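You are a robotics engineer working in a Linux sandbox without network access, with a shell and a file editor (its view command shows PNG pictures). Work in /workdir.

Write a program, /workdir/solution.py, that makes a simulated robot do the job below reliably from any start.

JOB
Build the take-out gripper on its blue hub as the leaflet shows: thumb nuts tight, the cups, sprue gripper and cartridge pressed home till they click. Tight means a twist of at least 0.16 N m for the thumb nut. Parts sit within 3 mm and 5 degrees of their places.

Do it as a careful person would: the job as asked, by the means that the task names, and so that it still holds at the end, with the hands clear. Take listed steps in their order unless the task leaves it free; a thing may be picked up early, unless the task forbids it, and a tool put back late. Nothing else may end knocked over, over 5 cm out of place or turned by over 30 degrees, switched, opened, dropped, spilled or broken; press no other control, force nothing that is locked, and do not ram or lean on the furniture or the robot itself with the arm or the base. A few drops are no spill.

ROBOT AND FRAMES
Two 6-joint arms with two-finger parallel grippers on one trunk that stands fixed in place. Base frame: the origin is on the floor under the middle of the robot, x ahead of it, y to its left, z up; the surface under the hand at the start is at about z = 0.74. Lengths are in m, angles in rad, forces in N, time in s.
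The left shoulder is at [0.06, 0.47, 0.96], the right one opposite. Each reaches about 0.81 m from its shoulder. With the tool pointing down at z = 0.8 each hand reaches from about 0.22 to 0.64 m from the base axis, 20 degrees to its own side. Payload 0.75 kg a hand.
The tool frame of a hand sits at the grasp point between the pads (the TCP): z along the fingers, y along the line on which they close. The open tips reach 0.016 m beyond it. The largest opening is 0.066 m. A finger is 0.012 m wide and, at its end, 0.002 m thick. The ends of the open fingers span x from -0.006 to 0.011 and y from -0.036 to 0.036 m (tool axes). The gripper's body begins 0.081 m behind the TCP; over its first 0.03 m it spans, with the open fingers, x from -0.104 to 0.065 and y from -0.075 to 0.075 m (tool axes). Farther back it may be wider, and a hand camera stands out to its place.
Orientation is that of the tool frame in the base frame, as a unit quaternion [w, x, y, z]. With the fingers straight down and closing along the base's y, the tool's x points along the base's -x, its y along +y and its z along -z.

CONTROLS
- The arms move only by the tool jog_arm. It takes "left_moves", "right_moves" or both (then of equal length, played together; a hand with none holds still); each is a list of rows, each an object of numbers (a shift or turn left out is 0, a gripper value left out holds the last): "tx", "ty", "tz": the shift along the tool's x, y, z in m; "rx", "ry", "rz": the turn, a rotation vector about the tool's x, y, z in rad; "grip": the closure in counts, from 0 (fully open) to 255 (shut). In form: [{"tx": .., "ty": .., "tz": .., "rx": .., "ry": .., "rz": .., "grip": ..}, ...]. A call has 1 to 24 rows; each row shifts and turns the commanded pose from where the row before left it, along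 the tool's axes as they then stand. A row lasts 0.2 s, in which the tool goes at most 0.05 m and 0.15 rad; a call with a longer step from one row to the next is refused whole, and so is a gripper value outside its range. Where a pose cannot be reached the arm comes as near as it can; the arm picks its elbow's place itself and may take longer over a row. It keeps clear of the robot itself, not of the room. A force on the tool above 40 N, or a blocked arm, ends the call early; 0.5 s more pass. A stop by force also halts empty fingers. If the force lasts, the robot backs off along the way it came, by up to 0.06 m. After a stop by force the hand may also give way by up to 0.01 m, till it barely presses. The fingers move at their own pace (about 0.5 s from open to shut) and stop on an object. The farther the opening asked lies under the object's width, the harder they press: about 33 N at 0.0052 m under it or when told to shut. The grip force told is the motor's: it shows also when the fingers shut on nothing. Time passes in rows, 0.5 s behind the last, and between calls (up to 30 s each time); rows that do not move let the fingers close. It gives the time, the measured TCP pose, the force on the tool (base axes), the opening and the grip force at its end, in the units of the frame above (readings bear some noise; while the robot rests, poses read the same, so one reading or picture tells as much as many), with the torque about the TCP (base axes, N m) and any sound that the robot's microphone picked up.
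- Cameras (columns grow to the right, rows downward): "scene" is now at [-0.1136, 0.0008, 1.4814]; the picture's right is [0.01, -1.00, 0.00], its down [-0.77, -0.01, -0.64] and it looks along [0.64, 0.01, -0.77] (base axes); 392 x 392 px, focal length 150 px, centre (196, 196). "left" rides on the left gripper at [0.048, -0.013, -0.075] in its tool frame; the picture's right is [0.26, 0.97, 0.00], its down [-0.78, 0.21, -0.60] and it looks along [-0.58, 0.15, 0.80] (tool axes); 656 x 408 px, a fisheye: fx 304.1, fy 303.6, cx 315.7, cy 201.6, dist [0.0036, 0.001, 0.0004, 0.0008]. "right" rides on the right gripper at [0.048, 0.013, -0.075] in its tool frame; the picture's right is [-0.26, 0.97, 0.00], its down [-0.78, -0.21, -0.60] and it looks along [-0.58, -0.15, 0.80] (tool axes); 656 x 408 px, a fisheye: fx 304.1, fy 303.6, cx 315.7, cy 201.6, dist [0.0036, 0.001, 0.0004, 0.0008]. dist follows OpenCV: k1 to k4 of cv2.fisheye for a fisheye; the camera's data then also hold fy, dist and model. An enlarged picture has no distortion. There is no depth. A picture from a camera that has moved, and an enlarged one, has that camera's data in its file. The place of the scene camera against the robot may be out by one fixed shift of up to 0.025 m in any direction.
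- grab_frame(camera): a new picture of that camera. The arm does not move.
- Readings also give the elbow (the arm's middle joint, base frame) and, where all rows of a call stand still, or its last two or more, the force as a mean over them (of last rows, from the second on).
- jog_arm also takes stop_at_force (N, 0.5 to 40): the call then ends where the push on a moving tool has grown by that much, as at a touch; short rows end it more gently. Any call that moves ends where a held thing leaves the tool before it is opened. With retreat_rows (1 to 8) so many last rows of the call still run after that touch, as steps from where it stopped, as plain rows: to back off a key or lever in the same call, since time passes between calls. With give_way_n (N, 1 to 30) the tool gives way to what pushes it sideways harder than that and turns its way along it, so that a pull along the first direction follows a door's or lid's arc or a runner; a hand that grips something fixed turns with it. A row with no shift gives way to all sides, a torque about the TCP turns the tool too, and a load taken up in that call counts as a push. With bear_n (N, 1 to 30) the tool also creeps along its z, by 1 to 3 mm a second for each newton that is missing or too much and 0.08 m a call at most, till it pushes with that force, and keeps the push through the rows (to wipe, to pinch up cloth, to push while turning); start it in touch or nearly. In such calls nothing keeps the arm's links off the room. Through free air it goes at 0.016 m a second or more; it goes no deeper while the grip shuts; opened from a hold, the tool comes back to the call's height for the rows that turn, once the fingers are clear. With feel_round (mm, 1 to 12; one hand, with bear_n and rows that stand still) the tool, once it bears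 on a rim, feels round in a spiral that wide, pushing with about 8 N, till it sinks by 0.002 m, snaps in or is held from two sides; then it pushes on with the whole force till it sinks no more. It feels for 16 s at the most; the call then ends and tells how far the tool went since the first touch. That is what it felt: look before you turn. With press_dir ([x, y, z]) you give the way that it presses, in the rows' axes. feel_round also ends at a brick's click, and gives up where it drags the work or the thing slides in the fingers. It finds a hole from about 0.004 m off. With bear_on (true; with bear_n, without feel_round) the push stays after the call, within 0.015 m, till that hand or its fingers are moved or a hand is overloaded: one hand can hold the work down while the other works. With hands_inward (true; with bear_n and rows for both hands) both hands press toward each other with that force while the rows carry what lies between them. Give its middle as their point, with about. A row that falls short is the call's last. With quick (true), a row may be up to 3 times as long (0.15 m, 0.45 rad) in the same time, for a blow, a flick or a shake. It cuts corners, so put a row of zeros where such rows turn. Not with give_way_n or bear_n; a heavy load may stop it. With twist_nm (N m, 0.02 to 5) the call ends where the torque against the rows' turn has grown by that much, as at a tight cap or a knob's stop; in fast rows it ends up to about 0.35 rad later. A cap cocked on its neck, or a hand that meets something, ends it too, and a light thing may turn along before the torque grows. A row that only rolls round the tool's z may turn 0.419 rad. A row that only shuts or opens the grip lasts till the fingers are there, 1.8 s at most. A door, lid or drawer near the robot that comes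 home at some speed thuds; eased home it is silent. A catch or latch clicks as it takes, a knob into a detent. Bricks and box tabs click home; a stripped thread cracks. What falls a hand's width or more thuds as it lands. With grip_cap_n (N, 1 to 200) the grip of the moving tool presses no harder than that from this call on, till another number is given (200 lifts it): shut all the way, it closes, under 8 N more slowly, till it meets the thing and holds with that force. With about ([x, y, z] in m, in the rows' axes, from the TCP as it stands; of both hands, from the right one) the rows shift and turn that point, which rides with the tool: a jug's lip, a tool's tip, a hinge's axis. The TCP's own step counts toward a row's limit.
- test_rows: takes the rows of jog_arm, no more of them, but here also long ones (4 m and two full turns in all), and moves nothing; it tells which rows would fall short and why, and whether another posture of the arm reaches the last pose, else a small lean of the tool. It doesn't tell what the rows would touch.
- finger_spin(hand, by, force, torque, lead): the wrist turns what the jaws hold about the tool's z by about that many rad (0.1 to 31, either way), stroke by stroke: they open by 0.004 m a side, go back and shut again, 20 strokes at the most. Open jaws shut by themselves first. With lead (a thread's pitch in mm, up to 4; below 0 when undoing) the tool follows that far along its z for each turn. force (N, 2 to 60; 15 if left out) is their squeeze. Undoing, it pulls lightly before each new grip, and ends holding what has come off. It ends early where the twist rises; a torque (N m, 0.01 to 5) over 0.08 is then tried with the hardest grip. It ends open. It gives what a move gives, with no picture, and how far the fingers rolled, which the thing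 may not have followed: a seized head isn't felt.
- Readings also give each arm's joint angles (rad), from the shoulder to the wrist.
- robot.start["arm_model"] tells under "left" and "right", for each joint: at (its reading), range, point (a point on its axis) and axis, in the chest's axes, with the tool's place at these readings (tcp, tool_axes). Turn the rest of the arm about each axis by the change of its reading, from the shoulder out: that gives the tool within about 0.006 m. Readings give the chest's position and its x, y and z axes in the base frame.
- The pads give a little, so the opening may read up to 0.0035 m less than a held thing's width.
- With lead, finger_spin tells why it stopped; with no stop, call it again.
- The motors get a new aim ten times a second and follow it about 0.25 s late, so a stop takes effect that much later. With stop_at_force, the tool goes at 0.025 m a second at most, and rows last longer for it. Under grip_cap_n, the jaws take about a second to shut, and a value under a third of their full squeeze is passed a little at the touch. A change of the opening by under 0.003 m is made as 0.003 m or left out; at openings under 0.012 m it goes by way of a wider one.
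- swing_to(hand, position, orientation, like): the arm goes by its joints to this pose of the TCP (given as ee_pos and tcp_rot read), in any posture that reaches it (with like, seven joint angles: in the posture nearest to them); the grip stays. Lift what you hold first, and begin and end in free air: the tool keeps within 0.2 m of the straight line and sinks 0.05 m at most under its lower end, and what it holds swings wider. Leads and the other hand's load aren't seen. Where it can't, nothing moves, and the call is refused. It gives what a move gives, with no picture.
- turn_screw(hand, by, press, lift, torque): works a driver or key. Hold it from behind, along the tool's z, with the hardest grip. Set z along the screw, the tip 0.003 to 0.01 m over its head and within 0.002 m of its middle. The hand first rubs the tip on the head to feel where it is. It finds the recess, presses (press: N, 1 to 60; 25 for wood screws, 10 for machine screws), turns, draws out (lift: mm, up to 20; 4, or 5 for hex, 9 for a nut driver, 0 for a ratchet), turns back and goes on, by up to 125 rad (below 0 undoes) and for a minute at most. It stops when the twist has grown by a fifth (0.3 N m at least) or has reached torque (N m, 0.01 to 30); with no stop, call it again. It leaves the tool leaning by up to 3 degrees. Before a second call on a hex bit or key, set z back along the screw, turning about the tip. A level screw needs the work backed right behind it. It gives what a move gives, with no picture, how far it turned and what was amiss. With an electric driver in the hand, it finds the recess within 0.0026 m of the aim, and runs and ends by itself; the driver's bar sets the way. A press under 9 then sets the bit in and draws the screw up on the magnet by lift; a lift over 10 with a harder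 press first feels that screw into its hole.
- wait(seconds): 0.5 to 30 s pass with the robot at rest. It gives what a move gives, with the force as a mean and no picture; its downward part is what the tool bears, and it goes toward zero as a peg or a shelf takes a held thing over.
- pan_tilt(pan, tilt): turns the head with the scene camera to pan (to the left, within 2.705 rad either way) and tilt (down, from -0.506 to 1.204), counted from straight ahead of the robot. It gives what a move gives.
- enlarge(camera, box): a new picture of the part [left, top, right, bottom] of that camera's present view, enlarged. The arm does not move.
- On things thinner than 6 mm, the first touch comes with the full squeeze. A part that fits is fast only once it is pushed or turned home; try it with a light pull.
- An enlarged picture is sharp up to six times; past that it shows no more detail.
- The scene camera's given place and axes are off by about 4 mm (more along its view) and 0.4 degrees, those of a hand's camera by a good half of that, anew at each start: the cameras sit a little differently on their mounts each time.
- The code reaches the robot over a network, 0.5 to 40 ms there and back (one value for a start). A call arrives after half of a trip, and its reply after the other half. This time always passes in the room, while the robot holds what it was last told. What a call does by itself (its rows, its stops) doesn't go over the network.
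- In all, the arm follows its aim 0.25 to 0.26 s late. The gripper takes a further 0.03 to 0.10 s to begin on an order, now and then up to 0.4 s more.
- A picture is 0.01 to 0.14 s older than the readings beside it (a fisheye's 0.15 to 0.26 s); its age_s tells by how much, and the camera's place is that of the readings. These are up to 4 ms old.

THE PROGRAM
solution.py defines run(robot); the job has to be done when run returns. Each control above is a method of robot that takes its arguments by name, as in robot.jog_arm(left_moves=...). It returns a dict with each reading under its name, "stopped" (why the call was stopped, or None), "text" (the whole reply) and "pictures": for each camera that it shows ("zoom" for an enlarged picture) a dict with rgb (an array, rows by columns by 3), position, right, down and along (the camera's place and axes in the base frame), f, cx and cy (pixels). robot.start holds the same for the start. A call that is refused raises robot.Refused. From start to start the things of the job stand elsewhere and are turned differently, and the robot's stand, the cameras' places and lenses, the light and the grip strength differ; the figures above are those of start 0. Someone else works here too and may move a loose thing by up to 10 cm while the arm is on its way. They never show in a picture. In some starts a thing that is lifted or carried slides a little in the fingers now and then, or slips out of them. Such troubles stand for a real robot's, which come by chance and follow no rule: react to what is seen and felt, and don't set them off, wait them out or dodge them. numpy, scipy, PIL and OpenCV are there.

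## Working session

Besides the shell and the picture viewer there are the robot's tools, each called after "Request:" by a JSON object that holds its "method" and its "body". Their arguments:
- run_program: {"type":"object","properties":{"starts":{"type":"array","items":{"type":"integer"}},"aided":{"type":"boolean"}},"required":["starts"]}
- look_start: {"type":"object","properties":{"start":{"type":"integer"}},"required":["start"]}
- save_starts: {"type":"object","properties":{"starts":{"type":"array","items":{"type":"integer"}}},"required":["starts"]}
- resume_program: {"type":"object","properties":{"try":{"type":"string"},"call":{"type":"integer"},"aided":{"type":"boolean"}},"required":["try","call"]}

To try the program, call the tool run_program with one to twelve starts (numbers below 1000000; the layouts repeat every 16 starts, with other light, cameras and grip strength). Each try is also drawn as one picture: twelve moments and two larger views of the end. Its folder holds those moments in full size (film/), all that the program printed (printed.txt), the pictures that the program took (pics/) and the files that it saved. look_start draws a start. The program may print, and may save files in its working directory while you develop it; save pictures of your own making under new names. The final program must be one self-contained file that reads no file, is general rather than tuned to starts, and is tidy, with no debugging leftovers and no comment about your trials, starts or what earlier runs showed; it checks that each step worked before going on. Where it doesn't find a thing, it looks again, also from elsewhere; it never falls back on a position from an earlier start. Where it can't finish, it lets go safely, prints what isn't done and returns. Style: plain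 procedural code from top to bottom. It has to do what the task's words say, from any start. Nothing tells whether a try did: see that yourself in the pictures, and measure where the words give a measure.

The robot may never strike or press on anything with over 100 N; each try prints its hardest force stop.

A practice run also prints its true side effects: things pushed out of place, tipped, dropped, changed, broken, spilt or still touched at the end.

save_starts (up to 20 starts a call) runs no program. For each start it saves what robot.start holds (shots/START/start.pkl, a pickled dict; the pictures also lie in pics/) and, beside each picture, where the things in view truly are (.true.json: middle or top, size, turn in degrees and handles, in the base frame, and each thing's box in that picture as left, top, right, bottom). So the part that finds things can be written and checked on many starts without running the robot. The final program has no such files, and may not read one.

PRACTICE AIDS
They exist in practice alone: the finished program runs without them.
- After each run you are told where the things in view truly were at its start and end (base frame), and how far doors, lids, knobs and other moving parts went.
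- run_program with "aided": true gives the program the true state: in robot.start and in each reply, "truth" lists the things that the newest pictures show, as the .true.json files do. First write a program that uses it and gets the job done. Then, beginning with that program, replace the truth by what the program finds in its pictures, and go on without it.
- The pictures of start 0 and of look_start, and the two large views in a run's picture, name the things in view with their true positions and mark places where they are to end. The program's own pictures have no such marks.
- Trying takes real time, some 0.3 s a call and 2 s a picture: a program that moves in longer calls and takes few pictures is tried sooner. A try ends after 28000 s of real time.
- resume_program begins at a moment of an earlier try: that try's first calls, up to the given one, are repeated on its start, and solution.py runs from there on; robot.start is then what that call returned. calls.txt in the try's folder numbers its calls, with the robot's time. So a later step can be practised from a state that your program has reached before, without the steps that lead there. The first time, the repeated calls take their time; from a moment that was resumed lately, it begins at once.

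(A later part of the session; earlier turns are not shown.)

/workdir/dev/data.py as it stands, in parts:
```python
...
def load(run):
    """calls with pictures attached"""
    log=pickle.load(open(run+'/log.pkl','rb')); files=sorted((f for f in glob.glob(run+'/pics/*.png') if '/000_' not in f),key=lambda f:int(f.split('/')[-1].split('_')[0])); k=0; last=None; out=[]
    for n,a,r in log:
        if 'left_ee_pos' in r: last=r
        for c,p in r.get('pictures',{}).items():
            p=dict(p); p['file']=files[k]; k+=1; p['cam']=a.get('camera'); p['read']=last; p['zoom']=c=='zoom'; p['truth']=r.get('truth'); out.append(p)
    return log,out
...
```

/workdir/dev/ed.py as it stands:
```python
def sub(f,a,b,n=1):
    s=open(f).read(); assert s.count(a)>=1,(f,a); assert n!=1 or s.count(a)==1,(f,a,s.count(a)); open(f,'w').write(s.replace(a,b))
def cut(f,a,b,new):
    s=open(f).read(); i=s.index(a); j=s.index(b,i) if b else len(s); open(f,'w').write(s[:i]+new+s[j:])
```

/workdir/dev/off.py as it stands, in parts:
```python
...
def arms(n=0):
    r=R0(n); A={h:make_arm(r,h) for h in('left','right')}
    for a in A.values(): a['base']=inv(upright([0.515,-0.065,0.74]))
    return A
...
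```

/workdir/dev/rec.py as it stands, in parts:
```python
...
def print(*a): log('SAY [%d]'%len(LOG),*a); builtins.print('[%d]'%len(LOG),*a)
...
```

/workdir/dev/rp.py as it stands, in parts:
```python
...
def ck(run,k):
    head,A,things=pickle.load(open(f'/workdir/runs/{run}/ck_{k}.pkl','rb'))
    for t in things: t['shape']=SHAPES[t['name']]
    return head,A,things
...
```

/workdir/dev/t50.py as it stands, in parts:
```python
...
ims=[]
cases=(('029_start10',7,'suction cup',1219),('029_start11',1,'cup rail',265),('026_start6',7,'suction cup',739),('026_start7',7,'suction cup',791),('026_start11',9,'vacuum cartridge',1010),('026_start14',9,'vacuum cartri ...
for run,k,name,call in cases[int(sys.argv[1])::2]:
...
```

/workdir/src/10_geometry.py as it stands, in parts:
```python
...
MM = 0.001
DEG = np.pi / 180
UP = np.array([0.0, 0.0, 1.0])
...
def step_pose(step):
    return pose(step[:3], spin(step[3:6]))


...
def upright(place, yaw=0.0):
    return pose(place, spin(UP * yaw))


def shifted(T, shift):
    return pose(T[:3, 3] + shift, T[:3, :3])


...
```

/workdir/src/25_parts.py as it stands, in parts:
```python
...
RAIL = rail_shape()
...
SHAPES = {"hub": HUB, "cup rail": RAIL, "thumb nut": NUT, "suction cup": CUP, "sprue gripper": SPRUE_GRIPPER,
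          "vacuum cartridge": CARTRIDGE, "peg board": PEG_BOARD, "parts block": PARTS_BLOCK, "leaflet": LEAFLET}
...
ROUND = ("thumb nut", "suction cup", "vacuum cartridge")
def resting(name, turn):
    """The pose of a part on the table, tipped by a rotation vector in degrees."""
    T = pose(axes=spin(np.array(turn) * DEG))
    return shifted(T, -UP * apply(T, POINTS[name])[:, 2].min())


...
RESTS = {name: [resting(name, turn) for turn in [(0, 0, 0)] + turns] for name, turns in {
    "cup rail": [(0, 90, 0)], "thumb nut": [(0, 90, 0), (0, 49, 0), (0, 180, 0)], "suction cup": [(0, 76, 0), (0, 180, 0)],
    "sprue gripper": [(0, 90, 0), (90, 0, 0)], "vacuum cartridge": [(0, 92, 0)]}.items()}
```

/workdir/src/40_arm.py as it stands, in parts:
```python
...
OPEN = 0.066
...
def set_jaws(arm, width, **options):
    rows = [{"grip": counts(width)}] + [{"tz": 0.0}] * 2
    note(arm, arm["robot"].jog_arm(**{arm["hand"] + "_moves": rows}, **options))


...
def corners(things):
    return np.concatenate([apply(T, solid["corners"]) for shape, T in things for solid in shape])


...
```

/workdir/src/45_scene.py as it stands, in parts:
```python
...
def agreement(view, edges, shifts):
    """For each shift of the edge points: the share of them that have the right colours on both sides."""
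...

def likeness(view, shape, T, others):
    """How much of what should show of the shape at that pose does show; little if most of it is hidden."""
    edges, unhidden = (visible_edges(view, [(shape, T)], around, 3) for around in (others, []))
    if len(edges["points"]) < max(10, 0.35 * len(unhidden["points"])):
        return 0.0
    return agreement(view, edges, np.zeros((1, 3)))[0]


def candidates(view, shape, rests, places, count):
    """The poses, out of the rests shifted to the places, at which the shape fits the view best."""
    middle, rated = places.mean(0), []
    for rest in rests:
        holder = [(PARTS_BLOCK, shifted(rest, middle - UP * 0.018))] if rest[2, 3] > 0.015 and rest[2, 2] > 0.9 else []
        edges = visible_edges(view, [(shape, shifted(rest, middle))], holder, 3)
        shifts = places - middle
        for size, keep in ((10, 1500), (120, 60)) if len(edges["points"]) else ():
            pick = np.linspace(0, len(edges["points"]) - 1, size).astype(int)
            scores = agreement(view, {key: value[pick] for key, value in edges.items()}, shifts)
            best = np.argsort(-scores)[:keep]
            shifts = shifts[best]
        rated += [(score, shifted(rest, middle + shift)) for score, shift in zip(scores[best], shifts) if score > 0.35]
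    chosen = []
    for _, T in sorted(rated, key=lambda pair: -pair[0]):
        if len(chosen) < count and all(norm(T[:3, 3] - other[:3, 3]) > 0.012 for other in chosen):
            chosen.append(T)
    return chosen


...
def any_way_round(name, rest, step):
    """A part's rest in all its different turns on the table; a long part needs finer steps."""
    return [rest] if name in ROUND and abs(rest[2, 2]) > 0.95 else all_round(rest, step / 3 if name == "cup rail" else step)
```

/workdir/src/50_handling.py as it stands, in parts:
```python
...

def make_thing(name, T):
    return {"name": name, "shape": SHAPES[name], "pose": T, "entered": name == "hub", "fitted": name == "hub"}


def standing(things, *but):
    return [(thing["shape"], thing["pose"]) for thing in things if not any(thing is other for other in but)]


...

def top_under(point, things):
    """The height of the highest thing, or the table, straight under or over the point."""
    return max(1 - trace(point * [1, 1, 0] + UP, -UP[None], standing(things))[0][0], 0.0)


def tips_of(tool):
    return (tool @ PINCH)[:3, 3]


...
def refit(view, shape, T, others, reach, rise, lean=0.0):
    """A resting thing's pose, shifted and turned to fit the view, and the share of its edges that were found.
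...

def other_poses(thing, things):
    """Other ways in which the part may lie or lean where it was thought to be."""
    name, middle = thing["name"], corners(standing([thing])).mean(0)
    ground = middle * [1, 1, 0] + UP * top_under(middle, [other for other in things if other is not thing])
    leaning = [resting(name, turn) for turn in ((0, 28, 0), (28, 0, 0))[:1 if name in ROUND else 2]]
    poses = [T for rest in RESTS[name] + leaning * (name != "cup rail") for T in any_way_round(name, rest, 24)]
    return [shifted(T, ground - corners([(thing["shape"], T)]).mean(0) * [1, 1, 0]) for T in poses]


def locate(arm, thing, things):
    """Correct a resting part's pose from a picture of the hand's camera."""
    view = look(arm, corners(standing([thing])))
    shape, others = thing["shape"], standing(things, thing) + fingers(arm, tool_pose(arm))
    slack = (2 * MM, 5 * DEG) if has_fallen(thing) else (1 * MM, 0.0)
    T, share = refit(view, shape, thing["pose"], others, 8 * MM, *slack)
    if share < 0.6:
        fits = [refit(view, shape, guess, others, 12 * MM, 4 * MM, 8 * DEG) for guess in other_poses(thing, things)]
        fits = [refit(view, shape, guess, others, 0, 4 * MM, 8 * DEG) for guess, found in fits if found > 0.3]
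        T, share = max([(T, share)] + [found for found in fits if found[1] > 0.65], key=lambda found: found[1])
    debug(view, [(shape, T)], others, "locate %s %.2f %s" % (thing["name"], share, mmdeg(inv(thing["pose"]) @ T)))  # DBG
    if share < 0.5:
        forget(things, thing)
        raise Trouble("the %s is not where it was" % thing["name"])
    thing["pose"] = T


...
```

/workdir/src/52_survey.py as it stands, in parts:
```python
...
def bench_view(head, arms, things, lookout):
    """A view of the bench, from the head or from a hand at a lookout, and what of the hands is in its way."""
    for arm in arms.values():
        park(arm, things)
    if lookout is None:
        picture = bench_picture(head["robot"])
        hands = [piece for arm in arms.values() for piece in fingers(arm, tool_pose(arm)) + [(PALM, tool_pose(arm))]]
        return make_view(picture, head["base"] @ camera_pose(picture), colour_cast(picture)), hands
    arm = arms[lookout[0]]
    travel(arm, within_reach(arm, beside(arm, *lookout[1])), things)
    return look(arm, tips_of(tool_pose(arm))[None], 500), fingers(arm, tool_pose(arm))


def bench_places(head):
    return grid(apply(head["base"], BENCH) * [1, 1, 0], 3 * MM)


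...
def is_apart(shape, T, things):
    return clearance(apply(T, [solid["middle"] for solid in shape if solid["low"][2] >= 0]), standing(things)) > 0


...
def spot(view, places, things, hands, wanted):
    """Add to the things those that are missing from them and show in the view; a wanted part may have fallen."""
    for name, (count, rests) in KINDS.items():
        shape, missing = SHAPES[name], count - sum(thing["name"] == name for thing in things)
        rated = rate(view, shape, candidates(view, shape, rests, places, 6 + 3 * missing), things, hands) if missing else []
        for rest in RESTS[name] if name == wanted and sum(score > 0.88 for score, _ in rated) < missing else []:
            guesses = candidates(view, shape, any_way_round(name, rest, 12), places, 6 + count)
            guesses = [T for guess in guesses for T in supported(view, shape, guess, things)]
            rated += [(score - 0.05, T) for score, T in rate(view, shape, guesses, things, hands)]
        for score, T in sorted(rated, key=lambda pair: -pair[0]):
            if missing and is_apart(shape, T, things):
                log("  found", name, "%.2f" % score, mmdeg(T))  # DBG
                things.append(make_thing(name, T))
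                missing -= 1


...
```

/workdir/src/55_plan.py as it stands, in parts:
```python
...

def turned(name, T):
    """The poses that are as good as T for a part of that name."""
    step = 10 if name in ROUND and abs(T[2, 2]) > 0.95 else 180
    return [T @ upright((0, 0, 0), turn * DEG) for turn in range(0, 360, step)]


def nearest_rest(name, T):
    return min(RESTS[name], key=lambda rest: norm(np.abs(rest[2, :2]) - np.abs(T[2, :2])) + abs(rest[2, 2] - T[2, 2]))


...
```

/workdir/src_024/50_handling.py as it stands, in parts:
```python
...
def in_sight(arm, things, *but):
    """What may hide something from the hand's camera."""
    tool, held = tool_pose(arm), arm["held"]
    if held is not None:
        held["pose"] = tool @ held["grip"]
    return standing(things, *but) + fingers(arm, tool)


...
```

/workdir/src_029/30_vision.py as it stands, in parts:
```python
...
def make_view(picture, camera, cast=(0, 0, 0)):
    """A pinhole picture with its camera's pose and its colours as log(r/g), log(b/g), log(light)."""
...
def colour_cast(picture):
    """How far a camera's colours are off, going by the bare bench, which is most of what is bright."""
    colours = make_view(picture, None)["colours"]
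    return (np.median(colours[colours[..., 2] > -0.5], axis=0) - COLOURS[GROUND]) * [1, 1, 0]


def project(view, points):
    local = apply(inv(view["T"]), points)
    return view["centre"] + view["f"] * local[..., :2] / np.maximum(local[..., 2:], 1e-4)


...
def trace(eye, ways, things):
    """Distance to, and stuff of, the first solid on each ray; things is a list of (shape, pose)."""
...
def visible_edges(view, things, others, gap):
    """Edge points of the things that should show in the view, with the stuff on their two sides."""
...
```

```bash
cd /workdir && python3 - <<'E'
exec(open('/workdir/dev/ed.py').read())
f='src/50_handling.py'
cut(f,'def other_poses','def locate','''def other_poses(thing, things):
    """Other ways in which the part may lie or lean, on the line of sight along which it was found."""
    name, middle, sight = thing["name"], corners(standing([thing])).mean(0), thing["sight"]
    ground = UP * top_under(middle, [other for other in things if other is not thing])
    leaning = [resting(name, turn) for turn in ((0, 28, 0), (28, 0, 0))[:1 if name in ROUND else 2]]
    poses = [shifted(T, ground) for rest in RESTS[name] + leaning for T in any_way_round(name, rest, 20)]
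    shifts = [middle - corners([(thing["shape"], T)]).mean(0) for T in poses]
    return [shifted(T, shift - sight * shift[2] / sight[2]) for T, shift in zip(poses, shifts)]


''')
sub(f,'''def make_thing(name, T):
    return {"name": name, "shape": SHAPES[name], "pose": T, ''','''def make_thing(name, T, sight=UP):
    return {"name": name, "shape": SHAPES[name], "pose": T, "sight": sight,
            ''')
sub(f,'''    slack = (2''','''    if not in_sight(view, shape, thing["pose"], others):
        return
    slack = (2''')
sub(f,'''for guess, found in fits if found > 0.3]''','''for guess, found in fits if found > 0.2]''')
sub(f,'''    """Correct a resting part's pose from a picture of the hand's camera."""''','''    """Correct a resting part's pose from a picture of the hand's camera, unless something hides it."""''')
sub('src/52_survey.py','things.append(make_thing(name, T))','things.append(make_thing(name, T, view["T"][:3, 3] - T[:3, 3]))')
f='src/45_scene.py'
cut(f,'def likeness','def candidates','''def in_sight(view, shape, T, others):
    edges, unhidden = (visible_edges(view, [(shape, T)], around, 3) for around in (others, []))
    return len(edges["points"]) >= max(10, 0.35 * len(unhidden["points"]))


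def likeness(view, shape, T, others):
    """How much of what should show of the shape at that pose does show; nothing if most of it is hidden."""
    if not in_sight(view, shape, T, others):
        return 0.0
    return agreement(view, visible_edges(view, [(shape, T)], others, 3), np.zeros((1, 3)))[0]


''')
f='src/55_plan.py'
cut(f,'def turned','def nearest_rest','''def turned(name, T):
    """The poses that are as good as T for a part of that name; a round one that lies has its y level in them."""
    if name in ROUND and abs(T[2, 2]) > 0.95:
        return [T @ upright((0, 0, 0), turn * DEG) for turn in range(0, 360, 10)]
    first = np.arctan2(T[2, 1], T[2, 0]) if name in ROUND else 0.0
    return [T @ upright((0, 0, 0), first + turn) for turn in (0, np.pi)]


''')
sub(f,'''def nearest_rest(name, T):
''','''def nearest_rest(name, T):
    T = turned(name, T)[0]
''')
E
sed -i "s/'suction cup',791/'suction cup',855/" dev/t50.py; (python3 dev/t50.py 0 & python3 dev/t50.py 1 1; wait)
cat > dev/t52.py <<'E'
exec(open('/workdir/dev/rp.py').read())
run,k,name='029_start11',1,'cup rail'
head,A,things=ck(run,k); things=[dict(t,entered=t['fitted']) for t in things if t['fitted'] or t['name']!=name]
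ims=[]
for f in sorted(glob.glob(f'runs/{run}/v*.pkl'))[4:12]:
    v=pickle.load(open(f,'rb')); p=dict(rgb=v['rgb'],f=v['f'],cx=v['centre'][0],cy=v['centre'][1]); view=make_view(p,v['T'],colour_cast(p))
    T=step_pose(np.array([120.34,76.89,9.97,-101.64,40.85,101.64])*[MM,MM,MM,DEG,DEG,DEG]); o=standing(things)
    T,s=refit(view,RAIL,T,o,4*MM,0.01*MM); c=project(view,corners([(RAIL,T)]).mean(0)).astype(int)
    print(f,'%.0f'%v['f'],'share %.2f like %.2f'%(s,likeness(view,RAIL,T,o)),is_apart(RAIL,T,things),c)
    if 0<c[0]<view['rgb'].shape[1] and 0<c[1]<view['rgb'].shape[0] and len(ims)<3:
        e=visible_edges(view,[(RAIL,T)],o,3); im=np.pad(v['rgb'],((100,100),(100,100),(0,0)))[c[1]:c[1]+200,c[0]:c[0]+200]; im=cv2.resize(im,(600,600),interpolation=cv2.INTER_CUBIC)
        for i in range(len(e['points'])):
            ok=agreement(view,{a:b[i:i+1] for a,b in e.items()},np.zeros((1,3)))[0]
            cv2.circle(im,tuple(int(x) for x in (e['pixels'][i]-c+100.5)*3),2,(0,255,0) if ok else (255,0,255),-1)
        ims.append(im)
Image.fromarray(np.hstack(ims)).save('/tmp/a.png')
E
python3 dev/t52.py
```

```text
029_start11 nothing
026_start7 locate suction cup 0.93 [ 0.89  2.37  1.06  0.51 -5.74  0.09]
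    [ 136.64 -222.86    8.25] lean 70 y up 0.00 0s
026_start14 locate vacuum cartridge 0.96 [   2.74   13.16    5.4    14.67   24.28 -139.38]
    [ -97.86 -214.79   23.4 ] lean 22 y up -0.24 4s
029_start5 locate thumb nut 0.00 [0. 0. 0. 0. 0. 0.]
    the thumb nut is not where it was
029_start10 locate suction cup 0.00 [0. 0. 0. 0. 0. 0.]
    the suction cup is not where it was
026_start6 locate suction cup 0.91 [  1.81 -13.56   6.97 -14.61  71.48  50.19]
    [  33.   -221.51   16.97] lean 70 y up 0.28 17s
026_start11 locate vacuum cartridge 1.00 [   3.12    0.49    6.03    1.79   31.54 -100.3 ]
    [-169.75 -218.     24.03] lean 28 y up -0.34 3s
027_start8 locate suction cup 0.98 [ 32.19 -22.79  -2.63 -79.79  43.21 115.84]
    [ 119.42 -237.28    7.37] lean 73 y up 0.13 11s
runs/029_start11/v0222.pkl 1060 share 0.91 like 0.72 True [525 146]
runs/029_start11/v0226.pkl 296 share 0.00 like 0.00 True [202 353]
runs/029_start11/v0232.pkl 296 share 0.01 like 0.00 True [465 341]
runs/029_start11/v0238.pkl 296 share 0.61 like 0.46 True [123 255]
runs/029_start11/v0244.pkl 296 share 0.21 like 0.26 True [577 232]
runs/029_start11/v0255.pkl 1060 share 0.90 like 0.72 True [525 146]
runs/029_start11/v0259.pkl 296 share 0.00 like 0.00 True [202 354]
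runs/029_start11/v0279.pkl 1060 share 0.91 like 0.74 True [525 146]
```

View /tmp/a.png

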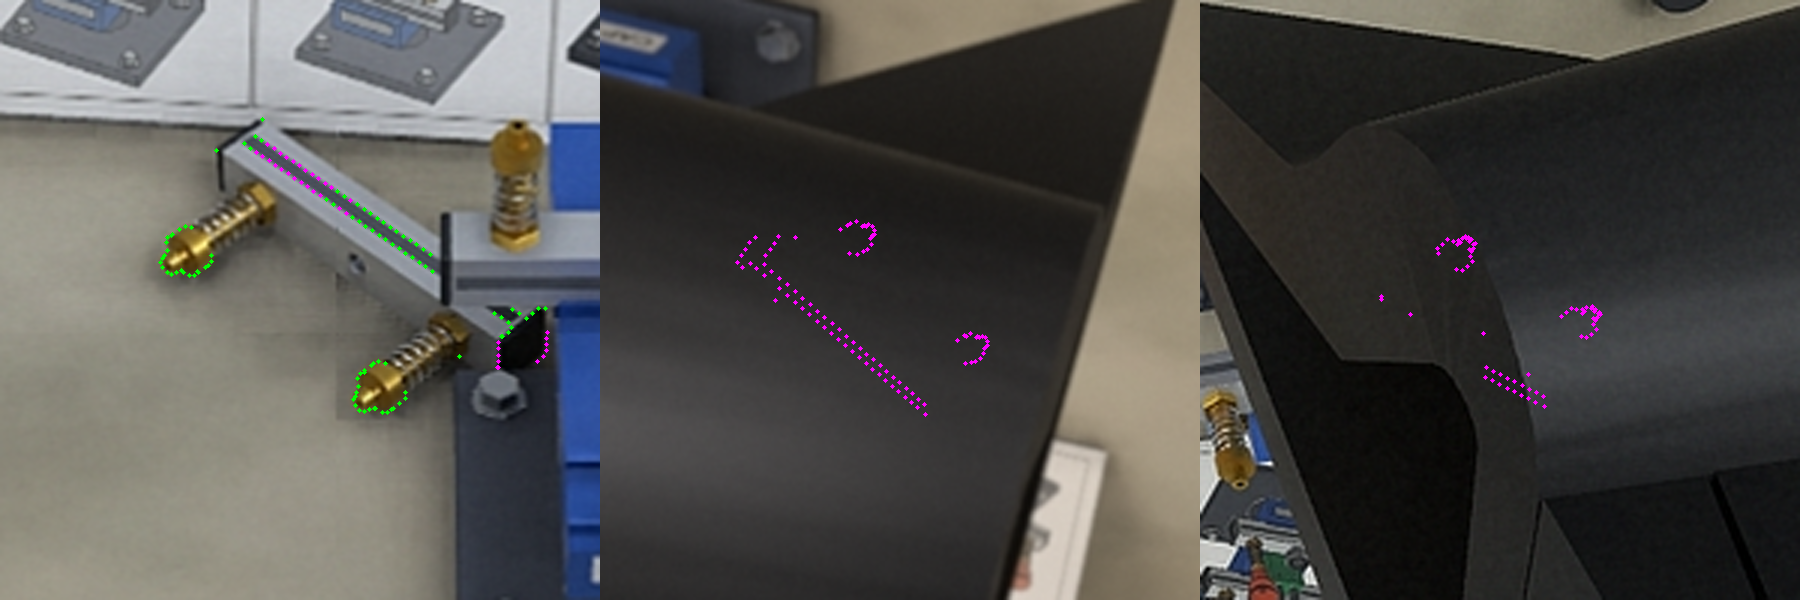

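```bash
cd /workdir && python3 - <<'E'
exec(open('/workdir/dev/ed.py').read())
sub('src/52_survey.py','''    arm = arms[lookout[0]]
''','''    arm = arms[lookout[0]]
    set_jaws(arm, OPEN)
''')
E
cat > dev/t53.py <<'E'
exec(open('/workdir/dev/rp.py').read())
run,k,name='029_start11',1,'cup rail'
head,A,things=ck(run,k); things=[dict(t,entered=t['fitted']) for t in things if t['fitted'] or t['name']!=name]
for c in (222,255,279):
    v=pickle.load(open(f'runs/{run}/v{c:04d}.pkl','rb')); p=dict(rgb=v['rgb'],f=v['f'],cx=v['centre'][0],cy=v['centre'][1]); view=make_view(p,v['T'],colour_cast(p))
    t0=time.time(); G=candidates(view,RAIL,any_way_round(name,RESTS[name][1],12),bench_places(head),20); print(time.time()-t0)
    for T in G: print(T[:3,3]*1000,'%.0f'%(np.arctan2(T[1,2],T[0,2])/DEG),'%.2f %.2f'%(likeness(view,RAIL,T,[]),likeness(view,RAIL,T,standing(things))),end=' | ')
    print()
E
python3 dev/t53.py
```

```text
5.543196678161621
[120.92  75.94   9.97] 136 0.70 0.70 | [78.92 -2.06  9.97] 0 0.61 0.00 | [ 78.92 -14.06   9.97] 0 0.53 0.00 | [264.92 -98.06   9.97] -16 0.66 0.00 | [ 99.92 -11.06   9.97] 180 0.51 0.00 | [249.92 -80.06   9.97] 16 0.55 0.00 | [ 258.92 -116.06    9.97] -8 0.54 0.00 | [ 282.92 -104.06    9.97] 164 0.46 0.00 | [207.92 -68.06   9.97] -36 0.46 0.00 | [243.92 -92.06   9.97] -16 0.46 0.00 | [246.92 -62.06   9.97] 16 0.52 0.00 | [105.92  90.94   9.97] -40 0.45 0.45 | [ 279.92 -119.06    9.97] 172 0.47 0.00 | [78.92  9.94  9.97] 0 0.49 0.17 | [ 75.92 -35.06   9.97] 0 0.48 0.04 | [96.92 24.94  9.97] 176 0.41 0.17 | [270.92 -77.06   9.97] -172 0.41 0.00 | [ 252.92 -104.06    9.97] 8 0.47 0.00 | [99.92  0.94  9.97] 180 0.49 0.21 | [207.92 -86.06   9.97] -4 0.43 0.00 | 
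5.151313543319702
[120.92  75.94   9.97] 136 0.70 0.70 | [ 78.92 -14.06   9.97] 0 0.56 0.00 | [78.92 -2.06  9.97] 0 0.60 0.00 | [ 99.92 -11.06   9.97] 180 0.51 0.00 | [264.92 -98.06   9.97] -16 0.66 0.00 | [249.92 -80.06   9.97] 16 0.53 0.00 | [207.92 -71.06   9.97] -36 0.43 0.00 | [ 282.92 -104.06    9.97] 164 0.46 0.00 | [105.92  90.94   9.97] -44 0.44 0.47 | [246.92 -65.06   9.97] 16 0.51 0.00 | [96.92 24.94  9.97] 176 0.43 0.21 | [99.92  0.94  9.97] 180 0.51 0.25 | [ 261.92 -116.06    9.97] -12 0.51 0.00 | [207.92 -86.06   9.97] -4 0.44 0.00 | [75.92  9.94  9.97] 0 0.49 0.19 | [ 75.92 -35.06   9.97] 0 0.48 0.05 | [225.92 -77.06   9.97] 144 0.38 0.00 | [ 279.92 -119.06    9.97] 172 0.45 0.00 | [270.92 -77.06   9.97] -172 0.40 0.00 | [240.92 -95.06   9.97] -12 0.45 0.00 | 
5.241230487823486
[120.92  75.94   9.97] 136 0.71 0.71 | [78.92 -2.06  9.97] 0 0.61 0.00 | [ 78.92 -14.06   9.97] 0 0.54 0.00 | [ 99.92 -11.06   9.97] 180 0.51 0.00 | [105.92  90.94   9.97] -44 0.46 0.50 | [249.92 -80.06   9.97] 16 0.56 0.00 | [264.92 -98.06   9.97] -16 0.67 0.00 | [ 282.92 -104.06    9.97] 164 0.46 0.00 | [207.92 -71.06   9.97] -36 0.43 0.00 | [ 258.92 -116.06    9.97] -8 0.53 0.00 | [246.92 -62.06   9.97] 16 0.52 0.00 | [225.92 -77.06   9.97] 144 0.39 0.00 | [96.92 24.94  9.97] 176 0.42 0.18 | [240.92 -95.06   9.97] -12 0.45 0.00 | [207.92 -86.06   9.97] -8 0.46 0.00 | [ 75.92 -35.06   9.97] 0 0.48 0.04 | [75.92  9.94  9.97] 0 0.49 0.19 | [ 279.92 -119.06    9.97] 168 0.42 0.00 | [96.92  0.94  9.97] 176 0.45 0.17 | [ 252.92 -104.06    9.97] 8 0.47 0.00 | 
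```

```bash
cd /workdir && python3 - <<'E'
exec(open('/workdir/dev/ed.py').read())
cut('src/50_handling.py','def top_under','def tips_of','''def top_under(point, things):
    """The height of the thing, or the table, that is next under the point."""
    start = point + UP * 0.015
    return max(start[2] - trace(start, -UP[None], standing(things))[0][0], 0.0)


''')
E
python3 dev/t50.py 1 1 | head -3; dev/mk.sh
```

```text
029_start11 nothing
026_start7 locate suction cup 0.93 [ 0.89  2.37  1.06  0.51 -5.74  0.09]
    [ 136.64 -222.86    8.25] lean 70 y up 0.00 0s
```

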